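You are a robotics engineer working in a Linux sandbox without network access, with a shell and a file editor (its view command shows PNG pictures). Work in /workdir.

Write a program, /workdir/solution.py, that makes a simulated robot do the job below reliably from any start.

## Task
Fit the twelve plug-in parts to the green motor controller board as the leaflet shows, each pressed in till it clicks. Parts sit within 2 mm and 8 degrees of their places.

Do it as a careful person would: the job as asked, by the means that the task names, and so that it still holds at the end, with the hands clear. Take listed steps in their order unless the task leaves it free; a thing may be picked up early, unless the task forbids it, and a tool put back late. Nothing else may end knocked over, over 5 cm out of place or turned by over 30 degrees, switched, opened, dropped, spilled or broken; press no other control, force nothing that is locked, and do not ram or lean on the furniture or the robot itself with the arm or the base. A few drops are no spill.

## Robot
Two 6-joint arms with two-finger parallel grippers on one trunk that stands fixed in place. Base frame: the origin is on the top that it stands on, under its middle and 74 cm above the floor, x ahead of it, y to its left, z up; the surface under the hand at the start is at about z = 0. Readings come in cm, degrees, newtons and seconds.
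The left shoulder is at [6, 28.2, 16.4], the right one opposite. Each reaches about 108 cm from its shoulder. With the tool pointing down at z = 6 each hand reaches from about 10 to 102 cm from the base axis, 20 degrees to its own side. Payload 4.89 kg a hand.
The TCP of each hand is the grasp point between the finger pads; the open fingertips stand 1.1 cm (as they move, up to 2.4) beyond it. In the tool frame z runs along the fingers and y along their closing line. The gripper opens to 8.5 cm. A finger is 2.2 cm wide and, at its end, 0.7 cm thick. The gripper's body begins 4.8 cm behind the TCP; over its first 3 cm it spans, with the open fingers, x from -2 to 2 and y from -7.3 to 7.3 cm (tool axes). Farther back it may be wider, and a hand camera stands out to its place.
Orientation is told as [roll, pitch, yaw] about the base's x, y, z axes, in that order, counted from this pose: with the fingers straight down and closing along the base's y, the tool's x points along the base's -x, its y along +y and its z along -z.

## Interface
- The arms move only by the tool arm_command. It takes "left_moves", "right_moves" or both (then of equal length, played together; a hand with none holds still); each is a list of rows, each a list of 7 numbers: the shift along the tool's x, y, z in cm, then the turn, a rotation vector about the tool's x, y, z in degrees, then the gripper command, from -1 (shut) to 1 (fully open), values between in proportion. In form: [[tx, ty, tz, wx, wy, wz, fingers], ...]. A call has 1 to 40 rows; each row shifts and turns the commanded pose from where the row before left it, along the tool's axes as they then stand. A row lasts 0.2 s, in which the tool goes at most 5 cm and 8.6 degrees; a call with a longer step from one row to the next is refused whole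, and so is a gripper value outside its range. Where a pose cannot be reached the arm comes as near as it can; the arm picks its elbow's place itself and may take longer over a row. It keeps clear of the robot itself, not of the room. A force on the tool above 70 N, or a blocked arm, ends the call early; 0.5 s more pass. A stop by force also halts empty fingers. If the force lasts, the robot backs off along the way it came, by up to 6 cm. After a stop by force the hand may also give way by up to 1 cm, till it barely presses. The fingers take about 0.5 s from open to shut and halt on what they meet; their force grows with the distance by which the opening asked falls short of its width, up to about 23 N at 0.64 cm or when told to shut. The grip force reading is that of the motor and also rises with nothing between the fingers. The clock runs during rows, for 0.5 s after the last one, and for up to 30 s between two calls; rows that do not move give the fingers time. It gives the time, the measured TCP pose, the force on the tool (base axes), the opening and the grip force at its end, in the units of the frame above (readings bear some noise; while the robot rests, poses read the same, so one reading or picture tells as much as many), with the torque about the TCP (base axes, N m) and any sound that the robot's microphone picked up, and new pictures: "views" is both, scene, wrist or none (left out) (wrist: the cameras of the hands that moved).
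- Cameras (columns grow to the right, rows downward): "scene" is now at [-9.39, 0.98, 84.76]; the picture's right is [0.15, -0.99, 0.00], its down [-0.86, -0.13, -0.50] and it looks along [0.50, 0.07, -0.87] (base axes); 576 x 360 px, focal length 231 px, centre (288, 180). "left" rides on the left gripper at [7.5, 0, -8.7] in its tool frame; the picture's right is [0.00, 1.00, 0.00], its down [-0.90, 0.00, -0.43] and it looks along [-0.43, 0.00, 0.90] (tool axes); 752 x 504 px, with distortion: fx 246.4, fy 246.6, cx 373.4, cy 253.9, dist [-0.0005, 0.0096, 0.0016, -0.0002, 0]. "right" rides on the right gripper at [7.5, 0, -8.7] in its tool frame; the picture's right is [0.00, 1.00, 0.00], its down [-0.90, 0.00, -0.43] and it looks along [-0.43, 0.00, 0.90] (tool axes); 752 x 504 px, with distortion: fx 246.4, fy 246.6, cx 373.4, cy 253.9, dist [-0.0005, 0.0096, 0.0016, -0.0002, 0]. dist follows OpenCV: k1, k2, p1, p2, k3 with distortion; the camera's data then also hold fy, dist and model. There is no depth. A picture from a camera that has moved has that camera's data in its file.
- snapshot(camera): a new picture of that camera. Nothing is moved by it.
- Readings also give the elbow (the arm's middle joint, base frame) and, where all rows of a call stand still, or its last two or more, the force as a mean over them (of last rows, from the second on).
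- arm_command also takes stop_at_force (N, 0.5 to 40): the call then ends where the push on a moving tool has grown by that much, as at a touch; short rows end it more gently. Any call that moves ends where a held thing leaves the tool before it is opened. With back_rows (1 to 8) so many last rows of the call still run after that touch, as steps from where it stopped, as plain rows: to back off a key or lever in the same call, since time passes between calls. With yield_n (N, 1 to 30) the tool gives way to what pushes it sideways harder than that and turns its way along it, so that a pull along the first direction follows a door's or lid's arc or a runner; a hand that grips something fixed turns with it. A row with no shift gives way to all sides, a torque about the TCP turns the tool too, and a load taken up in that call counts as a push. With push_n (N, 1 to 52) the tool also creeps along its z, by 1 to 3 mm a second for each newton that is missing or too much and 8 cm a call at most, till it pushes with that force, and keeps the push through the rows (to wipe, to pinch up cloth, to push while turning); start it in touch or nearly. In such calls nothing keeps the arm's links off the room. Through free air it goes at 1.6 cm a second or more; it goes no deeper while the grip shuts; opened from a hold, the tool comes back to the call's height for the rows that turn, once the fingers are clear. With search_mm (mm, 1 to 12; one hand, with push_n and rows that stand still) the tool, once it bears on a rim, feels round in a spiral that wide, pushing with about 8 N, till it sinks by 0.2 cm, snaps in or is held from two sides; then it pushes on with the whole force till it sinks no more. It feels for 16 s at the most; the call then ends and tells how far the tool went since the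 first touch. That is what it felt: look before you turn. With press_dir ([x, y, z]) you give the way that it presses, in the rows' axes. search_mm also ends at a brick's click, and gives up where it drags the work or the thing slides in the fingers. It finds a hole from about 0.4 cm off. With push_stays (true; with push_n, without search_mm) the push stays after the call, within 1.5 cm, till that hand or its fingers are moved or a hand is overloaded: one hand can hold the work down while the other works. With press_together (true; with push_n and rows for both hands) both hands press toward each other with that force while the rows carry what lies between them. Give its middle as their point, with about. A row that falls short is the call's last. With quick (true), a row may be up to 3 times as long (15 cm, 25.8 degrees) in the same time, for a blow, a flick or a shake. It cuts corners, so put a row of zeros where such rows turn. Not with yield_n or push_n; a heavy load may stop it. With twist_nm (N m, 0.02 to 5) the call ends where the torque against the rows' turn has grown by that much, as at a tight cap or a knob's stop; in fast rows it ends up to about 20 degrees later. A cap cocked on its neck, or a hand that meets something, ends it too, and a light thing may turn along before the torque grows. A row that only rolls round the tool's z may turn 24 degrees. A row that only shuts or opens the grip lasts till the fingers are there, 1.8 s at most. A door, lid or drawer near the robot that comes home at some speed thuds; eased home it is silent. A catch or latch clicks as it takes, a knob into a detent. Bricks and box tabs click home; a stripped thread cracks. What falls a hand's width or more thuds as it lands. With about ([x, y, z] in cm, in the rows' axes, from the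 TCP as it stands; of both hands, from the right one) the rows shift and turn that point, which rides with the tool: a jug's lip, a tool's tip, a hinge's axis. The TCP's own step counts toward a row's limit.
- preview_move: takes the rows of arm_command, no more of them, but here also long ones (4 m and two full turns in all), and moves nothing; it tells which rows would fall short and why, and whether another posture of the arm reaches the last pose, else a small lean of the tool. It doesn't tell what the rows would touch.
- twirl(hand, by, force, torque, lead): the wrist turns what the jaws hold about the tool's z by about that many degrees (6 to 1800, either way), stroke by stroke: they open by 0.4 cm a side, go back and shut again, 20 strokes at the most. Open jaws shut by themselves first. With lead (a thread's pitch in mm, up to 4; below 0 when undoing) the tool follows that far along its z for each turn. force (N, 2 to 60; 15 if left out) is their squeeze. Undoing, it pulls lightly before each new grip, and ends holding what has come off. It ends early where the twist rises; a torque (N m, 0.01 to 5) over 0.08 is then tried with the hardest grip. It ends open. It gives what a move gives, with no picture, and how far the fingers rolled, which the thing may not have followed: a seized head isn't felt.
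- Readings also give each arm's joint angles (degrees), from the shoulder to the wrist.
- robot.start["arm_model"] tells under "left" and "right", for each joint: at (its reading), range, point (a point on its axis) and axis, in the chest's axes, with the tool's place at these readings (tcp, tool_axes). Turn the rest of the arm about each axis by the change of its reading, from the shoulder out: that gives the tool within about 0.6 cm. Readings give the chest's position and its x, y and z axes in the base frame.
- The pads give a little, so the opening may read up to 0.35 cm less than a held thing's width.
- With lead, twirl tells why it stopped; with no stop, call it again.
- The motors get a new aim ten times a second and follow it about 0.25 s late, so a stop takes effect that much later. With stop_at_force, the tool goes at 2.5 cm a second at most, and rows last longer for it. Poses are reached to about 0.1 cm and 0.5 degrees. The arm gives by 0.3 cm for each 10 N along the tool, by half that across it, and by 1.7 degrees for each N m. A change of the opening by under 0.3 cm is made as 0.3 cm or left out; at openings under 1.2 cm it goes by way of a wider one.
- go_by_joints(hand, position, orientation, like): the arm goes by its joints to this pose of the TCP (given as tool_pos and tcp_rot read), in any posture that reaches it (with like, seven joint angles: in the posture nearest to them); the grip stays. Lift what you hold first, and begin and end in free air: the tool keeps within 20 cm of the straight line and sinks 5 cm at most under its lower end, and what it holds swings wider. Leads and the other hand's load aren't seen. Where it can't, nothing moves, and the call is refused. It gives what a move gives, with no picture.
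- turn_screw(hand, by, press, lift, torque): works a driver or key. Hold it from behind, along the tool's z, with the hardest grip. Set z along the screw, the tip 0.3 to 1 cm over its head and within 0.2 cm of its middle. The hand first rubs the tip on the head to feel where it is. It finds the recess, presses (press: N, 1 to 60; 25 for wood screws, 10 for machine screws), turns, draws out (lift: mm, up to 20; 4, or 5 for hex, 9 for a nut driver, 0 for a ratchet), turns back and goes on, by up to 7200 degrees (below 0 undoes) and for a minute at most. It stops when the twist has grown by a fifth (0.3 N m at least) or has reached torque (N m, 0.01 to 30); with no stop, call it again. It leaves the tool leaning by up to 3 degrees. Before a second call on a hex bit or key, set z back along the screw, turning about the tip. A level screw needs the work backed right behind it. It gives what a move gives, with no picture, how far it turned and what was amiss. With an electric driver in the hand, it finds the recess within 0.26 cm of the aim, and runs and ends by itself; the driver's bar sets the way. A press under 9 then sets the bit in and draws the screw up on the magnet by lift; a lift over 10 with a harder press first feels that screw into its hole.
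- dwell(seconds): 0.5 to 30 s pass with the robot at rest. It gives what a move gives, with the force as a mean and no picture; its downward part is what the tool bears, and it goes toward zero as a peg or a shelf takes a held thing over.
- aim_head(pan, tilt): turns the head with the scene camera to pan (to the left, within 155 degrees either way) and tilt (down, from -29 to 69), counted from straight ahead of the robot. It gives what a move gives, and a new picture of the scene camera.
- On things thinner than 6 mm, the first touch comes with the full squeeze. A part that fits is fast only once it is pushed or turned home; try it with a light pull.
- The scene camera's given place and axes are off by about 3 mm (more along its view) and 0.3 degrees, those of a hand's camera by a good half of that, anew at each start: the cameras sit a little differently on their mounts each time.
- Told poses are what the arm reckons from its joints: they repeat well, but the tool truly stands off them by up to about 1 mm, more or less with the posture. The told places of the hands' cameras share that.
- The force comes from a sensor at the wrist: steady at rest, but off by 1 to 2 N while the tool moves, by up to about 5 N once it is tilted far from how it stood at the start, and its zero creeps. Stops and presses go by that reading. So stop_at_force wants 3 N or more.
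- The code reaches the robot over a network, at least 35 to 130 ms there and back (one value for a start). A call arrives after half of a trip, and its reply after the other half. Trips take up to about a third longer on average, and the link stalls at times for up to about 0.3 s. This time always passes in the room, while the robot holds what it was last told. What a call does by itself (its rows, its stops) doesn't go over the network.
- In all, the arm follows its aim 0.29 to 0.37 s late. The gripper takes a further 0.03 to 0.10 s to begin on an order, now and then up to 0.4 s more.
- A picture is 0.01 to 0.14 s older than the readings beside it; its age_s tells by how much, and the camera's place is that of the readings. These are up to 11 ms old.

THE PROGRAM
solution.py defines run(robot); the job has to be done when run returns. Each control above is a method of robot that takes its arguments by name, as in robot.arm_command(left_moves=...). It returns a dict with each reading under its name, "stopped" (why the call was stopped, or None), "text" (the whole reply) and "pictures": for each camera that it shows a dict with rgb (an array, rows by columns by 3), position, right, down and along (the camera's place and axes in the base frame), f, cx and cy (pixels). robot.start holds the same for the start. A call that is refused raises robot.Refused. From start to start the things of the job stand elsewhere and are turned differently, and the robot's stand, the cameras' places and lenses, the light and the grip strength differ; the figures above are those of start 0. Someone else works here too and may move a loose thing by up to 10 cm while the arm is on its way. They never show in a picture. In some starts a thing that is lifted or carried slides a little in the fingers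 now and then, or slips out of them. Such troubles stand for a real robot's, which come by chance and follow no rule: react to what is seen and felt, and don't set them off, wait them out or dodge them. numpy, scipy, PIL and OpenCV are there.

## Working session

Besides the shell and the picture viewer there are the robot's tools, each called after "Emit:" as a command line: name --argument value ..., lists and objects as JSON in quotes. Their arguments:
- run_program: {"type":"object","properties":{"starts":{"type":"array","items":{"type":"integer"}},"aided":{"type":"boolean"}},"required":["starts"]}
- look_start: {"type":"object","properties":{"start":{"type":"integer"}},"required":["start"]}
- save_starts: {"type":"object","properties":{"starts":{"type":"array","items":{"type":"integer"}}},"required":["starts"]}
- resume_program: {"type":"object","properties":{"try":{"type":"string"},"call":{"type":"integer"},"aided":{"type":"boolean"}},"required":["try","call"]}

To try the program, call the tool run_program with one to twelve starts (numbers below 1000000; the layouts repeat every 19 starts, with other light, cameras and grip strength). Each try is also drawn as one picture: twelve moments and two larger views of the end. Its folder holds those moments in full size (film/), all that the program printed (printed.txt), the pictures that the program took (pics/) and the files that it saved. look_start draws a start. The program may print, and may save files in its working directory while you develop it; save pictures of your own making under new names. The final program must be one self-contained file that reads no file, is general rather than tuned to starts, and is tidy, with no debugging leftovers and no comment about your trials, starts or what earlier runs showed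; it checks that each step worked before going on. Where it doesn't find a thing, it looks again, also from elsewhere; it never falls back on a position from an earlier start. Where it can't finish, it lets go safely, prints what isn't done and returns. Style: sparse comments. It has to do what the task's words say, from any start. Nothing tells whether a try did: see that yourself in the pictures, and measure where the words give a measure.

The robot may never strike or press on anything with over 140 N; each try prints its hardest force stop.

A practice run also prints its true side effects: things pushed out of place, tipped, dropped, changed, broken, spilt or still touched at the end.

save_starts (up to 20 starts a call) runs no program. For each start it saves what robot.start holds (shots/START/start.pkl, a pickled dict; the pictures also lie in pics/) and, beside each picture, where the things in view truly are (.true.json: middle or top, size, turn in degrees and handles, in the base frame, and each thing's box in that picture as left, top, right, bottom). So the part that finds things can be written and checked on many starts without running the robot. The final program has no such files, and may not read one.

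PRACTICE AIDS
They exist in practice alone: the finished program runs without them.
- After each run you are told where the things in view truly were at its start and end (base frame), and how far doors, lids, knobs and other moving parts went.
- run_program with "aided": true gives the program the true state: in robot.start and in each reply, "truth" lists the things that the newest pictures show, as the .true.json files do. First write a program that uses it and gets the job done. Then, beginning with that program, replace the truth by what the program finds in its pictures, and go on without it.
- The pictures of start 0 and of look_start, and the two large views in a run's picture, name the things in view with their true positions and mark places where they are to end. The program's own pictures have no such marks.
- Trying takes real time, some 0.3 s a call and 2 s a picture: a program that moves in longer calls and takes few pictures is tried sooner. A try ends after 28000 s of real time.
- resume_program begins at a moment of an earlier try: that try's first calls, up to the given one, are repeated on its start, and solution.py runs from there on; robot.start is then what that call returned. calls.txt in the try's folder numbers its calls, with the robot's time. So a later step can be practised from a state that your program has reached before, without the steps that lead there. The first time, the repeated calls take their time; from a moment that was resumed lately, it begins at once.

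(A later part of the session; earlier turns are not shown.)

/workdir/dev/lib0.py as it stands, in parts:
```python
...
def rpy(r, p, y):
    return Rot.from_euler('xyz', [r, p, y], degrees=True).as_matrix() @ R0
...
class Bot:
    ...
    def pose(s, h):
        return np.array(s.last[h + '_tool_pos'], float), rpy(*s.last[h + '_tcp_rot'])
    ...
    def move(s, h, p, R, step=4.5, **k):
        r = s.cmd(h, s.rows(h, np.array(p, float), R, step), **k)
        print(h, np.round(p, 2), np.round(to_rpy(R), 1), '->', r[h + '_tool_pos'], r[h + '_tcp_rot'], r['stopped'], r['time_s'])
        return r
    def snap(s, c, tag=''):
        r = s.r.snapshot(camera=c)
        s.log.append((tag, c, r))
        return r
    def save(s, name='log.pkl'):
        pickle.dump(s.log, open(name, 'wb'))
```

```bash
cd /workdir/runs/002_start0; ls -R . | head -60; head -c 5000 printed.txt; cat calls.txt | cut -c1-250 | head -30
```

```text
.:
calls.txt
film
film.png
log.pkl
pics
printed.txt
solution.py

./film:
00_0s.png
01_0s.png
02_6s.png
03_6s.png
04_12s.png
05_12s.png
06_17s.png
07_17s.png
08_24s.png
09_24s.png
10_25s.png
11_25s.png

./pics:
000_left.json
000_left.png
000_right.json
000_right.png
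000_scene.json
000_scene.png
005_right.json
005_right.png
007_right.json
007_right.png
009_right.json
009_right.png
011_right.json
011_right.png
015_right.json
015_right.png
017_right.json
017_right.png
020_right.json
020_right.png
022_right.json
022_right.png
024_right.json
024_right.png
026_right.json
026_right.png
029_right.json
029_right.png
031_right.json
031_right.png
left [45 30 30] [0. 0. 0.] -> [44.95, 30.06, 30.03] [-0.1, -0.2, 0.0] None 1.7
right [ 40 -24  30] [0. 0. 0.] -> [39.96, -24.04, 30.06] [0.0, -0.1, -0.1] None 3.4
right [60 -8 27] [  0. -50.   0.] -> [59.94, -7.97, 26.97] [0.2, -49.8, -0.1] None 5.8
time_s: 5.8
left_tool_pos: [44.99, 30.05, 30.03]
left_tcp_rot: [0.0, 0.0, 0.0]
left_wrist_force: [-0.1, -0.4, -0.3]
left_moment: [0.04, -0.03, 0.0]
left_width: 8.52
left_gripper_force: 0.0
left_joint angles: [-2.1, -14.4, 0.0, 109.3, 94.9, 90.0, -2.1]
left_elbow: [-4.51, 40.92, 57.59]
right_tool_pos: [59.94, -7.97, 26.97]
right_tcp_rot: [0.2, -49.8, -0.1]
right_wrist_force: [0.2, -1.1, 0.8]
right_moment: [0.11, 0.03, 0.16]
right_width: 8.52
right_gripper_force: 0.0
right_joint angles: [28.0, 11.4, 0.0, 114.0, 171.7, 110.9, 19.0]
right_elbow: [13.1, -37.39, 58.1]
right joints allow a turn about the tool's z of: [150.0, -190.0]
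chest position: [0.01, 0.01, 16.41]
chest axes: [[1.0, 0.0001, 0.0], [-0.0001, 1.0, 0.0], [0.0, 0.0, 1.0]]
head pan, tilt: [8.4, 59.9]
right [55 -8 17] [  0. -50.   0.] -> [54.98, -7.97, 16.92] [0.2, -49.9, -0.1] None 7.3
right [60  3 27] [  0. -50.   0.] -> [60.01, 3.02, 27.04] [-0.2, -50.1, 0.2] None 9.1
time_s: 9.1
left_tool_pos: [44.99, 30.06, 30.03]
left_tcp_rot: [0.0, 0.0, 0.0]
left_wrist_force: [-0.2, -0.1, 0.0]
left_moment: [0.01, -0.05, -0.01]
left_width: 8.52
left_gripper_force: 0.1
left_joint angles: [-2.1, -14.4, 0.0, 109.3, 94.9, 90.0, -2.1]
left_elbow: [-4.51, 40.92, 57.59]
right_tool_pos: [60.01, 3.02, 27.04]
right_tcp_rot: [-0.2, -50.1, 0.2]
right_wrist_force: [-0.4, -0.8, 0.5]
right_moment: [0.09, -0.05, 0.13]
right_width: 8.52
right_gripper_force: 0.0
right_joint angles: [38.3, 20.6, 0.0, 100.8, 164.6, 118.4, 26.7]
right_elbow: [17.3, -32.2, 56.21]
right joints allow a turn about the tool's z of: [140.0, -200.0]
chest position: [0.01, 0.01, 16.41]
chest axes: [[1.0, 0.0, 0.0], [0.0, 1.0, 0.0], [0.0, 0.0, 1.0]]
head pan, tilt: [8.4, 59.9]
right [55  3 17] [  0. -50.   0.] -> [55.0, 3.01, 17.0] [-0.1, -50.2, 0.2] None 10.6
left [40 40 30] [0. 0. 0.] -> [40.0, 39.95, 30.0] [-0.2, -0.1, 0.0] None 12.0
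right [60 14 27] [  0. -50.   0.] -> [60.03, 13.95, 27.0] [-0.4, -49.9, 0.3] None 13.6
time_s: 13.6
left_tool_pos: [40.02, 39.94, 29.99]
left_tcp_rot: [0.0, 0.0, 0.0]
left_wrist_force: [0.4, -0.5, -0.4]
left_moment: [0.05, 0.01, 0.0]
left_width: 8.52
left_gripper_force: 0.0
left_joint angles: [-19.7, -24.9, 0.0, 116.0, 91.1, 90.0, -19.7]
left_elbow: [-10.61, 35.3, 55.0]
right_tool_pos: [60.03, 13.95, 27.0]
right_tcp_rot: [-0.4, -49.9, 0.3]
right_wrist_force: [0.1, -0.7, 0.2]
right_moment: [0.09, -0.04, 0.11]
right_width: 8.52
right_gripper_force: 0.1
right_joint angles: [46.0, 30.8, 0.0, 84.3, 154.6, 123.6, 33.6]
right_elbow: [20.6, -25.81, 52.9]
right joints allow a turn about the tool's z of: [140.0, -200.0]
chest position: [0.01, 0.01, 16.41]
chest axes: [[1.0, 0.0, 0.0], [0.0, 1.0, 0.0], [0.0, 0.0, 1.0]]
head pan, tilt: [8.4, 59.9]
right [55 14 17] [  0. -50.   0.] -> [55.03, 14.07, 17.02] [0.7, -50.1, -0.4] None 15.1
right [40  3 22] [0. 0. 0.] -> [39.99, 3.07, 22.04] [-0.1, -0.1, 0.1] None 17.3
{'stopped': None, 'text': 'taken', 'taken': '', 'truth': [{'name': 'green terminal block', 'centre': [50.9, 3.6, 0.7], 'size': [3.2, 1.4, 2.1], 'yaw': 44.0, 'tilt': 90, 'foot_top_z': [0.0, 1.4]}, {'name': 'orange terminal block', 'centre': [44.2, 28.6, 0.7], 'size': [2.4, 1.4, 2.1], 'yaw': -98.0, 'tilt': 90, 'foot_top_z': [0.0, 1.4]}, {'name': 'grey terminal block', 'centre': [20.4, 18.5, 0.7], 'size': [1.7, 1.4, 2.1], 'yaw': -28.0, 'tilt': 90, 'foot_top_z': [0.0, 1.4]}, {'name': 'pink fuse', 'centre': [26.3, 30.6, 0.7], 'size': [1.5, 1.3, 2.2], 'yaw': -111.0, 'tilt': 90, 'foot_top_z': [0.0, 1.3]}, {'name': 'yellow fuse', 'centre': [36.0, -30.4, 0.7], 'size': [1.5, 1.3, 2.2], 'yaw': 143.0, 'tilt': 90, 'foot_top_z': [0.0, 1.3]}, {'name': 'white relay', 'centre': [48.3, 19.9,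 1.1], 'size': [2.8, 2.1, 3.4], 'yaw': -148.0, 'tilt': 90, 'foot_top_z': [0.0, 2.1]}, {'name': 'white relay', 'centre': [24.3, -6.0, 1.1], 'size': [2.8, 2.1, 3.4], 'yaw': 97.0, 'tilt': 90, 'foot_top_z': [0.0, 2.1]}, {'name': 'purple motor driver', 'centre': [20.2, -22.4, 1.1], 'size': [2.1, 2.6, 2.1], 'yaw': 134.0, 'tilt': 0, 'foot_top_z': [0.0, 2.1]}, {'name': 'purple motor driver', 'centre': [23.4, 35.5, 1.1], 'size': [2.1, 2.6, 2.1], 'yaw': 108.0, 'tilt': 0, 'foot_top_z': [0.0, 2.1]}, {'name': 'blue processor module', 'centre': [47.0, -33.9, 0.8], 'size': [2.7, 5.0, 1.6], 'yaw': 17.0, 'tilt': 0, 'foot_top_z': [0.0, 1.6]}, {'name': 'red display module', 'centre': [35.8, 24.9, 0.9], 'size': [7.6, 3.6, 1.7], 'yaw': 78.0, 'tilt': 0, 'foot_top_z': [0.0, 1.7]}, {'name': 'black knob', 'centre': [25.7, -28.1, 0.9], 'size': [2.3, 2.3, 1.8], 'yaw': 109.0, 'tilt': 0, 'foot_top_z': [0.0, 1.8]}, {'name': 'leaflet', 'centre': [64.5, 3.2, 13.3], 'size': [42.0, 19.3, 26.5], 'yaw': -91.0, 'tilt': 0, 'foot_top_z': [0.0, 26.5]}], 'pictures': {'right': {'position': array([32.48,  31 1.7 s arm_command
2 3.4 s arm_command
3 5.8 s arm_command
4 5.9 s snapshot
5 7.3 s arm_command
6 7.4 s snapshot
7 9.1 s arm_command
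8 9.2 s snapshot
9 10.6 s arm_command
10 10.7 s snapshot
11 12.0 s arm_command
12 13.6 s arm_command
13 13.7 s snapshot
14 15.1 s arm_command
15 15.2 s snapshot
16 17.3 s arm_command
17 17.4 s snapshot
18 18.8 s arm_command
19 18.9 s snapshot
20 20.4 s arm_command
21 20.5 s snapshot
22 21.9 s arm_command
23 22.0 s snapshot
24 23.6 s arm_command
25 23.7 s snapshot
26 25.2 s arm_command
27 25.3 s snapshot
```

View /workdir/runs/002_start0/film.png

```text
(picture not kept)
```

```bash
cd /workdir; python3 -c "
import cv2, numpy as np
P='runs/002_start0/pics/'
L=lambda n: cv2.rotate(cv2.imread(P+f'{n:03d}_right.png'),cv2.ROTATE_180)
cv2.imwrite('pics/a.png',np.vstack([np.hstack([L(5),L(9)]),np.hstack([L(15),L(11)])]))
cv2.imwrite('pics/b.png',np.vstack([np.hstack([L(20),L(22)]),np.hstack([L(26),L(29)])]))
"
```

```text
(no output)
```

View /workdir/pics/a.png

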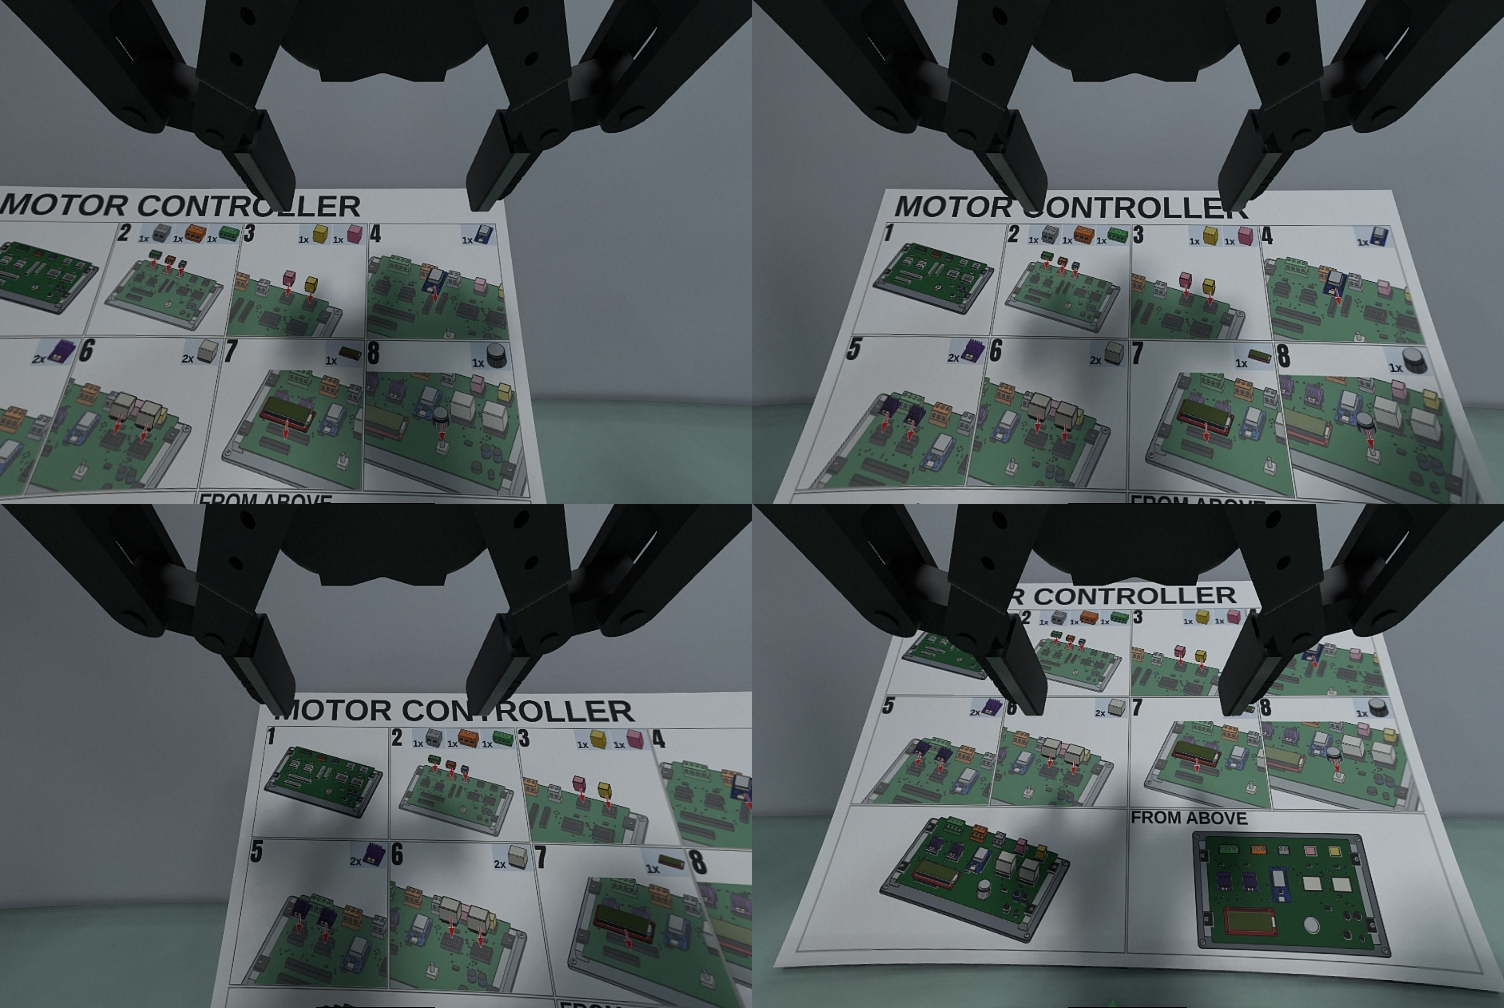

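View /workdir/pics/b.png

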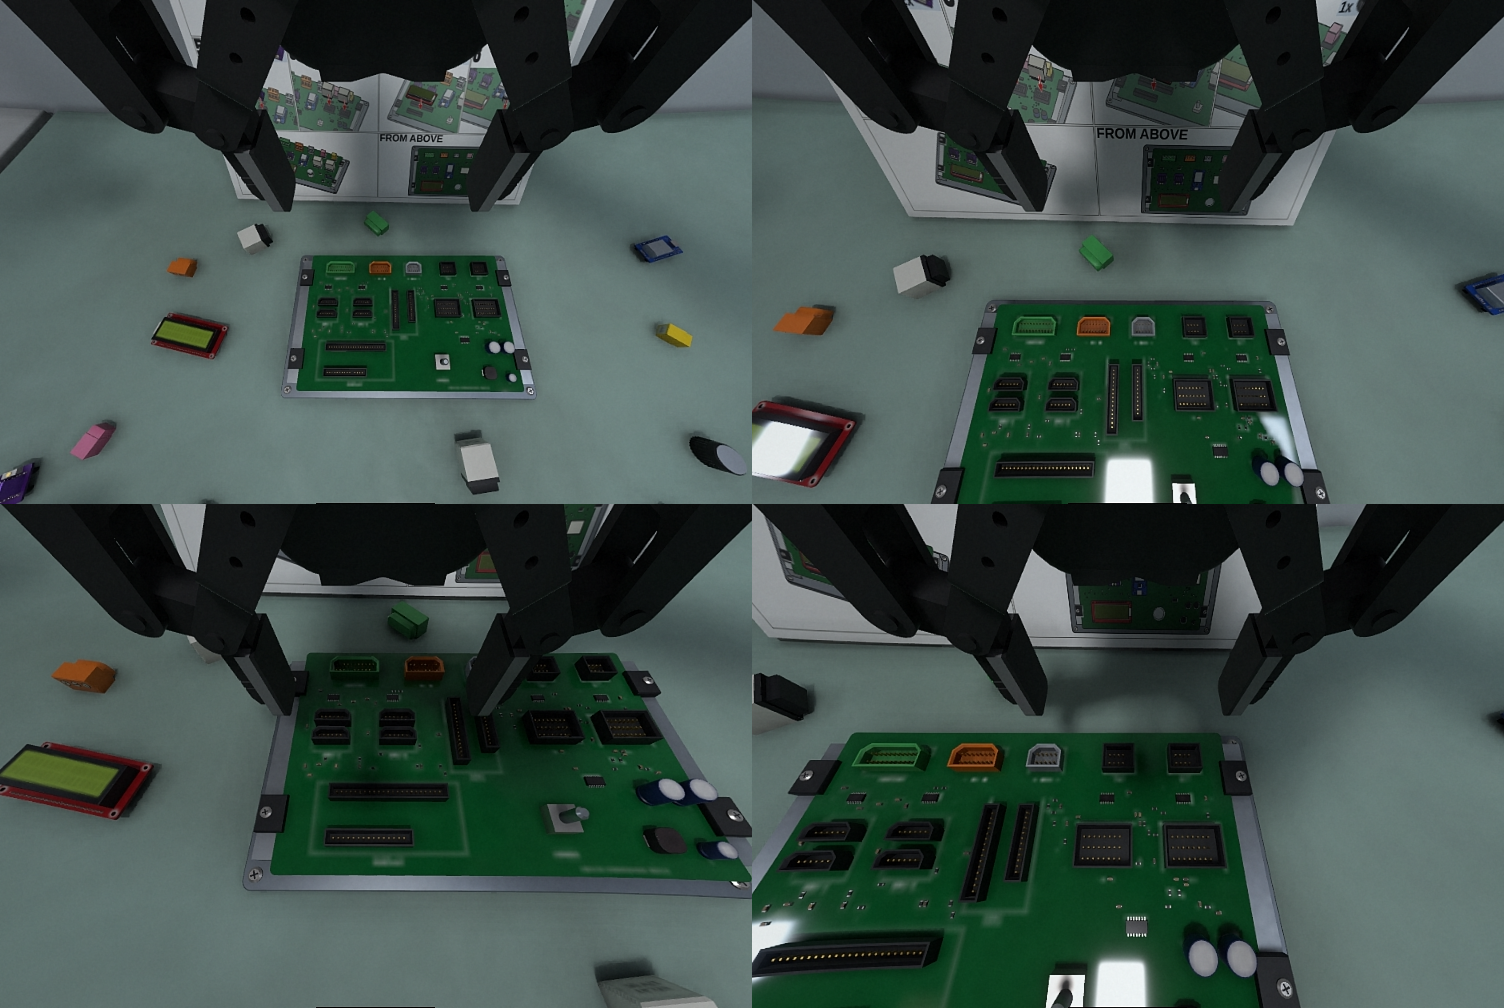

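```bash
cd /workdir/dev && cat > e2.py <<'EOF'
CAM = np.array([7.5, 0, -8.7])
def run(robot):
    b = Bot(robot)
    b.move('left', [45, 40, 30], rpy(0, 0, 0))
    b.move('right', [40, -24, 30], rpy(0, 0, 0))
    T = b.snap('scene')['truth']
    u = np.array([19.3, 0, 26.5]); u /= np.linalg.norm(u); n = np.array([-u[2], 0, u[0]])
    for s in (31, 22, 13):
        for y in ((-11, -2, 8, 17) if s != 22 else (17, 8, -2, -11)):
            if s == 13 and y in (-11, 17): continue
            b.move('right', np.array([54.9, y, 0]) + u * s + n * 4.0, rpy(0, -62 if s > 15 else -50, 0))
            b.snap('right', 'leaf')
    b.move('right', [40, -20, 20], rpy(0, 0, 0))
    parts = {'green': (50.9, 3.6, 44), 'yellow': (36.0, -30.4, 143), 'relay': (24.3, -6, 97), 'driver': (20.2, -22.4, 134), 'proc': (47, -33.9, 17), 'knob': (25.7, -28.1, 109),
             'orange': (44.2, 28.6, -98), 'grey': (20.4, 18.5, -28), 'pink': (26.3, 30.6, -111), 'relay2': (48.3, 19.9, -148), 'display': (35.8, 24.9, 78), 'driver2': (23.4, 35.5, 108)}
    for k, (x, y, yaw) in parts.items():
        h = 'right' if y < 10 else 'left'
        if k == 'orange':
            b.move('right', [40, -35, 25], rpy(0, 0, 0))
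        if k == 'green': continue
        angs = sorted(((yaw + a + 180) % 360 - 180) for a in (0, 90, 180, 270))
        for a in angs:
            a = float(np.clip(a, -140, 140))
            R = rpy(0, -8, a)
            d = np.array([math.cos(math.radians(a)), math.sin(math.radians(a)), 0])
            p = np.array([x, y, 4.6]) + d * 3.0
            p0, _ = b.pose(h)
            if a == float(np.clip(angs[0], -140, 140)):
                b.move(h, [p0[0], p0[1], 12], b.pose(h)[1])
                b.move(h, [x, y, 12], rpy(0, 0, 0))
            b.move(h, p, R)
            b.snap(h, k)
    b.save()
EOF
cat lib0.py e2.py > ../solution.py
```

```text
(no output)
```

Emit:
run_program --starts '[0]' --aided true

```text
start 0: the program ran to its end; ended at 199 s after 135 calls; force stops 0; side effects: none; picture: runs/003_start0/film.png
truly, at the start (base frame, cm): green terminal block middle [50.9, 3.6, 0.7], turned 44.0 degrees; orange terminal block middle [44.2, 28.6, 0.7], turned -98.0 degrees; pink fuse middle [26.3, 30.6, 0.7], turned -111.0 degrees; yellow fuse middle [36.0, -30.4, 0.7], turned 143.0 degrees; white relay middle [48.3, 19.9, 1.1], turned -148.0 degrees; white relay middle [24.3, -6.0, 1.1], turned 97.0 degrees; purple motor driver middle [20.2, -22.4, 1.1], turned 134.0 degrees; purple motor driver middle [23.4, 35.5, 1.1], turned 108.0 degrees; blue processor module middle [47.0, -33.9, 0.8], turned 17.0 degrees; red display module middle [35.8, 24.9, 0.9], turned 78.0 degrees; black knob middle [25.7, -28.1, 0.9], turned 109.0 degrees; leaflet middle [64.5, 3.2, 13.3], turned -91.0 degrees
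truly, at the end (base frame, cm): green terminal block middle [50.9, 3.6, 0.7], turned 44.0 degrees; orange terminal block middle [44.2, 28.6, 0.7], turned -98.0 degrees; grey terminal block middle [20.4, 18.5, 0.7], turned -28.0 degrees; pink fuse middle [26.3, 30.6, 0.7], turned -111.0 degrees; yellow fuse middle [36.0, -30.4, 0.7], turned 143.0 degrees; white relay middle [48.3, 19.9, 1.1], turned -148.0 degrees; white relay middle [24.3, -6.0, 1.1], turned 97.0 degrees; purple motor driver middle [20.2, -22.4, 1.1], turned 134.0 degrees; purple motor driver middle [23.4, 35.5, 1.1], turned 108.0 degrees; blue processor module middle [47.0, -33.9, 0.8], turned 17.0 degrees; red display module middle [35.8, 24.9, 0.9], turned 78.0 degrees; black knob middle [25.7, -28.1, 0.9], turned 109.0 degrees; teal lithium cell middle [28.8, -65.8, 1.3], turned -90.0 degrees; orange grip cover middle [47.8, -67.0, 1.0], turned -93.0 degrees; cream cell rest middle [28.8, -68.0, 0.5], turned -90.0 degrees; teal lithium cell middle [28.8, -70.2, 1.3], turned -90.0 degrees
.1, -28.1] None 131.6
left [21.81 21.15  4.6 ] [ 0. -8. 62.] -> [21.85, 21.15, 4.57] [0.0, -8.1, 62.0] None 134.9
left [18.1  20.43  4.6 ] [  0.  -8. 140.] -> [18.01, 20.53, 4.56] [-0.2, -8.2, 140.1] None 137.7
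left [18.01 20.53 12.  ] [ -0.2  -8.2 140.1] -> [17.95, 20.52, 12.03] [-0.3, -8.0, 140.0] None 139.0
left [26.3 30.6 12. ] [0. 0. 0.] -> [26.38, 30.6, 11.99] [-0.1, 0.0, 0.0] None 143.4
left [25.22 27.8   4.6 ] [   0.   -8. -111.] -> [25.23, 27.77, 4.53] [-0.2, -8.0, -111.0] None 146.9
left [29.1  29.52  4.6 ] [  0.  -8. -21.] -> [25.59, 27.92, 4.57] [0.0, -8.0, -102.1] None 148.2
left [27.38 33.4   4.6 ] [ 0. -8. 69.] -> [25.59, 27.92, 4.56] [0.0, -8.0, -102.1] None 149.2
left [24.   32.53  4.6 ] [  0.  -8. 140.] -> [24.73, 30.47, 4.55] [-0.2, -8.0, -168.8] None 151.9
left [24.73 30.47 12.  ] [  -0.2   -8.  -168.8] -> [24.7, 30.48, 12.05] [-0.2, -7.8, -168.7] None 153.2
left [48.3 19.9 12. ] [0. 0. 0.] -> [48.39, 19.89, 11.86] [0.0, 0.3, 0.1] None 158.3
left [46.   17.97  4.6 ] [   0.   -8. -140.] -> [45.94, 18.0, 4.59] [-0.1, -8.1, -140.0] None 162.6
left [49.89 17.36  4.6 ] [  0.  -8. -58.] -> [49.87, 17.33, 4.56] [0.1, -8.3, -57.9] None 165.7
left [50.84 21.49  4.6 ] [ 0. -8. 32.] -> [50.87, 21.5, 4.61] [0.1, -8.0, 31.6] None 168.9
left [46.71 22.44  4.6 ] [  0.  -8. 122.] -> [46.72, 22.38, 4.66] [0.3, -8.1, 122.1] None 172.2
left [46.72 22.38 12.  ] [  0.3  -8.1 122.1] -> [46.68, 22.38, 12.02] [0.2, -8.0, 122.0] None 173.5
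left [35.8 24.9 12. ] [0. 0. 0.] -> [35.81, 24.85, 11.99] [0.1, -0.1, 0.2] None 177.4
left [35.18 21.97  4.6 ] [   0.   -8. -102.] -> [35.15, 21.99, 4.59] [0.1, -7.9, -102.1] None 180.8
left [38.73 24.28  4.6 ] [ -0.  -8. -12.] -> [38.8, 24.32, 4.62] [0.0, -8.0, -11.7] None 184.0
left [36.42 27.83  4.6 ] [ 0. -8. 78.] -> [36.36, 27.82, 4.54] [0.0, -7.9, 77.7] None 187.3
left [33.5  26.83  4.6 ] [  0.  -8. 140.] -> [33.57, 26.84, 4.63] [-0.2, -8.2, 140.0] None 189.7
left [33.57 26.84 12.  ] [ -0.2  -8.2 140. ] -> [33.55, 26.86, 12.0] [-0.2, -8.1, 139.9] None 191.0
left [23.4 35.5 12. ] [0. 0. 0.] -> [25.19, 33.85, 12.05] [1.7, -0.6, 25.4] None 194.9
left [21.1  33.57  4.6 ] [   0.   -8. -140.] -> [25.19, 33.85, 12.06] [1.7, -0.6, 25.4] None 195.9
left [24.33 32.65  4.6 ] [  0.  -8. -72.] -> [25.19, 33.85, 12.06] [1.7, -0.6, 25.4] None 196.9
left [26.25 36.43  4.6 ] [ 0. -8. 18.] -> [25.19, 33.85, 12.05] [1.7, -0.6, 25.4] None 198.0
left [22.47 38.35  4.6 ] [  0.  -8. 108.] -> [25.19, 33.85, 12.06] [1.7, -0.6, 25.4] None 199.1
```

```bash
cd /workdir; cat > dev/v.py <<'EOF'
import pickle, cv2, numpy as np
def load(run, name='log.pkl'):
    import glob
    return pickle.load(open(glob.glob(f'/workdir/runs/{run:03d}_*')[0] + '/' + name, 'rb'))
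def proj(p, X):
    X = np.atleast_2d(X) - p['position']
    z = X @ p['along']; x = X @ p['right'] / z; y = X @ p['down'] / z
    if 'dist' in p:
        k1, k2, p1, p2, k3 = p['dist']; r = x * x + y * y; s = 1 + r * (k1 + r * (k2 + r * k3))
        x, y = x * s + 2 * p1 * x * y + p2 * (r + 2 * x * x), y * s + p1 * (r + 2 * y * y) + 2 * p2 * x * y
    return np.c_[p['cx'] + p['f'] * x, p['cy'] + p.get('fy', p['f']) * y]
def crop(p, X, half, scale, gamma=0.7, rot=True):
    u = proj(p, X)[0]
    c = cv2.getRectSubPix(np.ascontiguousarray(p['rgb'][:, :, ::-1]), (2 * half, 2 * half), (round(u[0]) + .5, round(u[1]) + .5))
    c = cv2.resize(c, None, fx=scale, fy=scale, interpolation=cv2.INTER_CUBIC)
    c = (255 * (c / 255.) ** gamma).astype(np.uint8)
    return cv2.rotate(c, cv2.ROTATE_180) if rot else c
def tile(ims, n):
    H = max(i.shape[0] for i in ims); W = max(i.shape[1] for i in ims)
    ims = [np.pad(i, ((0, H - i.shape[0]), (0, W - i.shape[1]), (0, 0))) for i in ims]
    while len(ims) % n: ims.append(ims[0] * 0)
    return np.vstack([np.hstack(ims[i:i + n]) for i in range(0, len(ims), n)])
EOF
cd dev; python3 -c "
from v import *
L=load(3)
ims=[cv2.rotate(r['pictures'][c]['rgb'][:,:,::-1],cv2.ROTATE_180) for t,c,r in L if t=='leaf']
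ims=[(255*(i[190:,100:652]/255.)**0.7).astype(np.uint8) for i in ims]
cv2.imwrite('../pics/a.png',cv2.resize(tile([ims[i] for i in (3,2,1,0,4,5,6,7,9,8)],3),None,fx=1.15,fy=1.15,interpolation=cv2.INTER_CUBIC))
parts = {'green': (50.9, 3.6, 44), 'yellow': (36.0, -30.4, 143), 'relay': (24.3, -6, 97), 'driver': (20.2, -22.4, 134), 'proc': (47, -33.9, 17), 'knob': (25.7, -28.1, 109),
             'orange': (44.2, 28.6, -98), 'grey': (20.4, 18.5, -28), 'pink': (26.3, 30.6, -111), 'relay2': (48.3, 19.9, -148), 'display': (35.8, 24.9, 78), 'driver2': (23.4, 35.5, 108)}
for nm,ks in (('b',['yellow','orange','grey','relay']),('c',['driver','proc','knob','relay2'])):
    cv2.imwrite(f'../pics/{nm}.png',tile([crop(r['pictures'][c],[*parts[k][:2],.9],64,3) for k in ks for t,c,r in L if t==k],4))
"; head -40 ../runs/003*/printed.txt | tail -28
```

```text
right [ 40 -20  20] [0. 0. 0.] -> [39.99, -19.97, 19.97] [0.6, -0.3, 0.0] None 20.8
right [ 39.99 -19.97  12.  ] [ 0.6 -0.3  0. ] -> [39.98, -20.07, 11.97] [0.3, 0.0, 0.0] None 22.0
right [ 36.  -30.4  12. ] [0. 0. 0.] -> [35.99, -30.41, 11.99] [0.0, 0.1, 0.0] None 23.4
right [ 34.19 -32.8    4.6 ] [   0.   -8. -127.] -> [34.24, -32.82, 4.66] [-0.1, -8.1, -127.0] None 27.4
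right [ 38.4  -32.21   4.6 ] [  0.  -8. -37.] -> [38.41, -32.23, 4.66] [0.0, -8.0, -36.9] None 30.7
right [ 37.81 -28.     4.6 ] [ 0. -8. 53.] -> [37.81, -28.0, 4.57] [-0.5, -7.9, 53.0] None 33.9
right [ 33.7  -28.47   4.6 ] [  0.  -8. 140.] -> [33.68, -28.49, 4.58] [-0.2, -8.2, 140.2] None 37.1
right [ 33.68 -28.49  12.  ] [ -0.2  -8.2 140.2] -> [33.68, -28.49, 12.01] [-0.3, -8.1, 140.1] None 38.3
right [24.3 -6.  12. ] [0. 0. 0.] -> [24.32, -5.98, 12.02] [0.0, 0.2, -0.1] None 42.7
right [22.   -7.93  4.6 ] [   0.   -8. -140.] -> [22.23, -7.97, 4.97] [-0.9, -7.9, -131.8] None 47.0
right [24.67 -8.98  4.6 ] [  0.  -8. -83.] -> [24.71, -8.99, 4.66] [-0.1, -7.9, -82.7] None 49.3
right [27.28 -5.63  4.6 ] [ 0. -8.  7.] -> [27.25, -5.6, 4.57] [-0.2, -8.1, 6.7] None 52.5
right [23.93 -3.02  4.6 ] [-0. -8. 97.] -> [23.92, -3.09, 4.6] [-0.2, -8.0, 97.1] None 55.8
right [23.92 -3.09 12.  ] [-0.2 -8.  97.1] -> [23.93, -3.13, 12.0] [-0.1, -8.1, 97.1] None 57.0
right [ 20.2 -22.4  12. ] [0. 0. 0.] -> [20.18, -22.33, 11.94] [0.2, 0.0, 0.1] None 60.4
right [ 18.04 -24.48   4.6 ] [   0.   -8. -136.] -> [18.08, -24.5, 4.62] [0.1, -7.9, -136.1] None 64.8
right [ 22.28 -24.56   4.6 ] [  0.  -8. -46.] -> [22.24, -24.59, 4.62] [-0.3, -8.0, -46.1] None 68.0
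right [ 22.36 -20.32   4.6 ] [ 0. -8. 44.] -> [22.31, -24.12, 4.6] [-0.3, -8.0, -36.8] None 69.3
right [ 18.12 -20.24   4.6 ] [  0.  -8. 134.] -> [22.32, -24.13, 4.6] [-0.3, -8.0, -36.8] None 70.3
right [ 22.32 -24.13  12.  ] [ -0.3  -8.  -36.8] -> [22.2, -24.13, 11.95] [-0.2, -8.0, -36.8] None 71.6
right [ 47.  -33.9  12. ] [0. 0. 0.] -> [47.14, -33.8, 12.01] [0.2, 0.3, 0.3] None 73.5
right [ 44.7  -35.83   4.6 ] [   0.   -8. -140.] -> [44.69, -35.86, 4.56] [0.3, -7.9, -140.1] None 77.9
right [ 47.88 -36.77   4.6 ] [  0.  -8. -73.] -> [47.87, -36.72, 4.61] [-0.1, -8.3, -72.9] None 80.5
right [ 49.87 -33.02   4.6 ] [ 0. -8. 17.] -> [49.89, -33.01, 4.64] [0.3, -7.9, 16.8] None 83.8
right [ 46.12 -31.03   4.6 ] [  0.  -8. 107.] -> [46.07, -31.12, 4.54] [-0.3, -7.7, 107.0] None 87.0
right [ 46.07 -31.12  12.  ] [ -0.3  -7.7 107. ] -> [46.03, -31.12, 12.09] [-0.4, -7.7, 106.9] None 88.3
right [ 25.7 -28.1  12. ] [0. 0. 0.] -> [25.75, -28.21, 12.01] [0.1, 0.1, 0.2] None 91.8
right [ 23.4  -30.03   4.6 ] [   0.   -8. -140.] -> [23.36, -30.05, 4.67] [0.0, -8.0, -140.0] None 96.2
```

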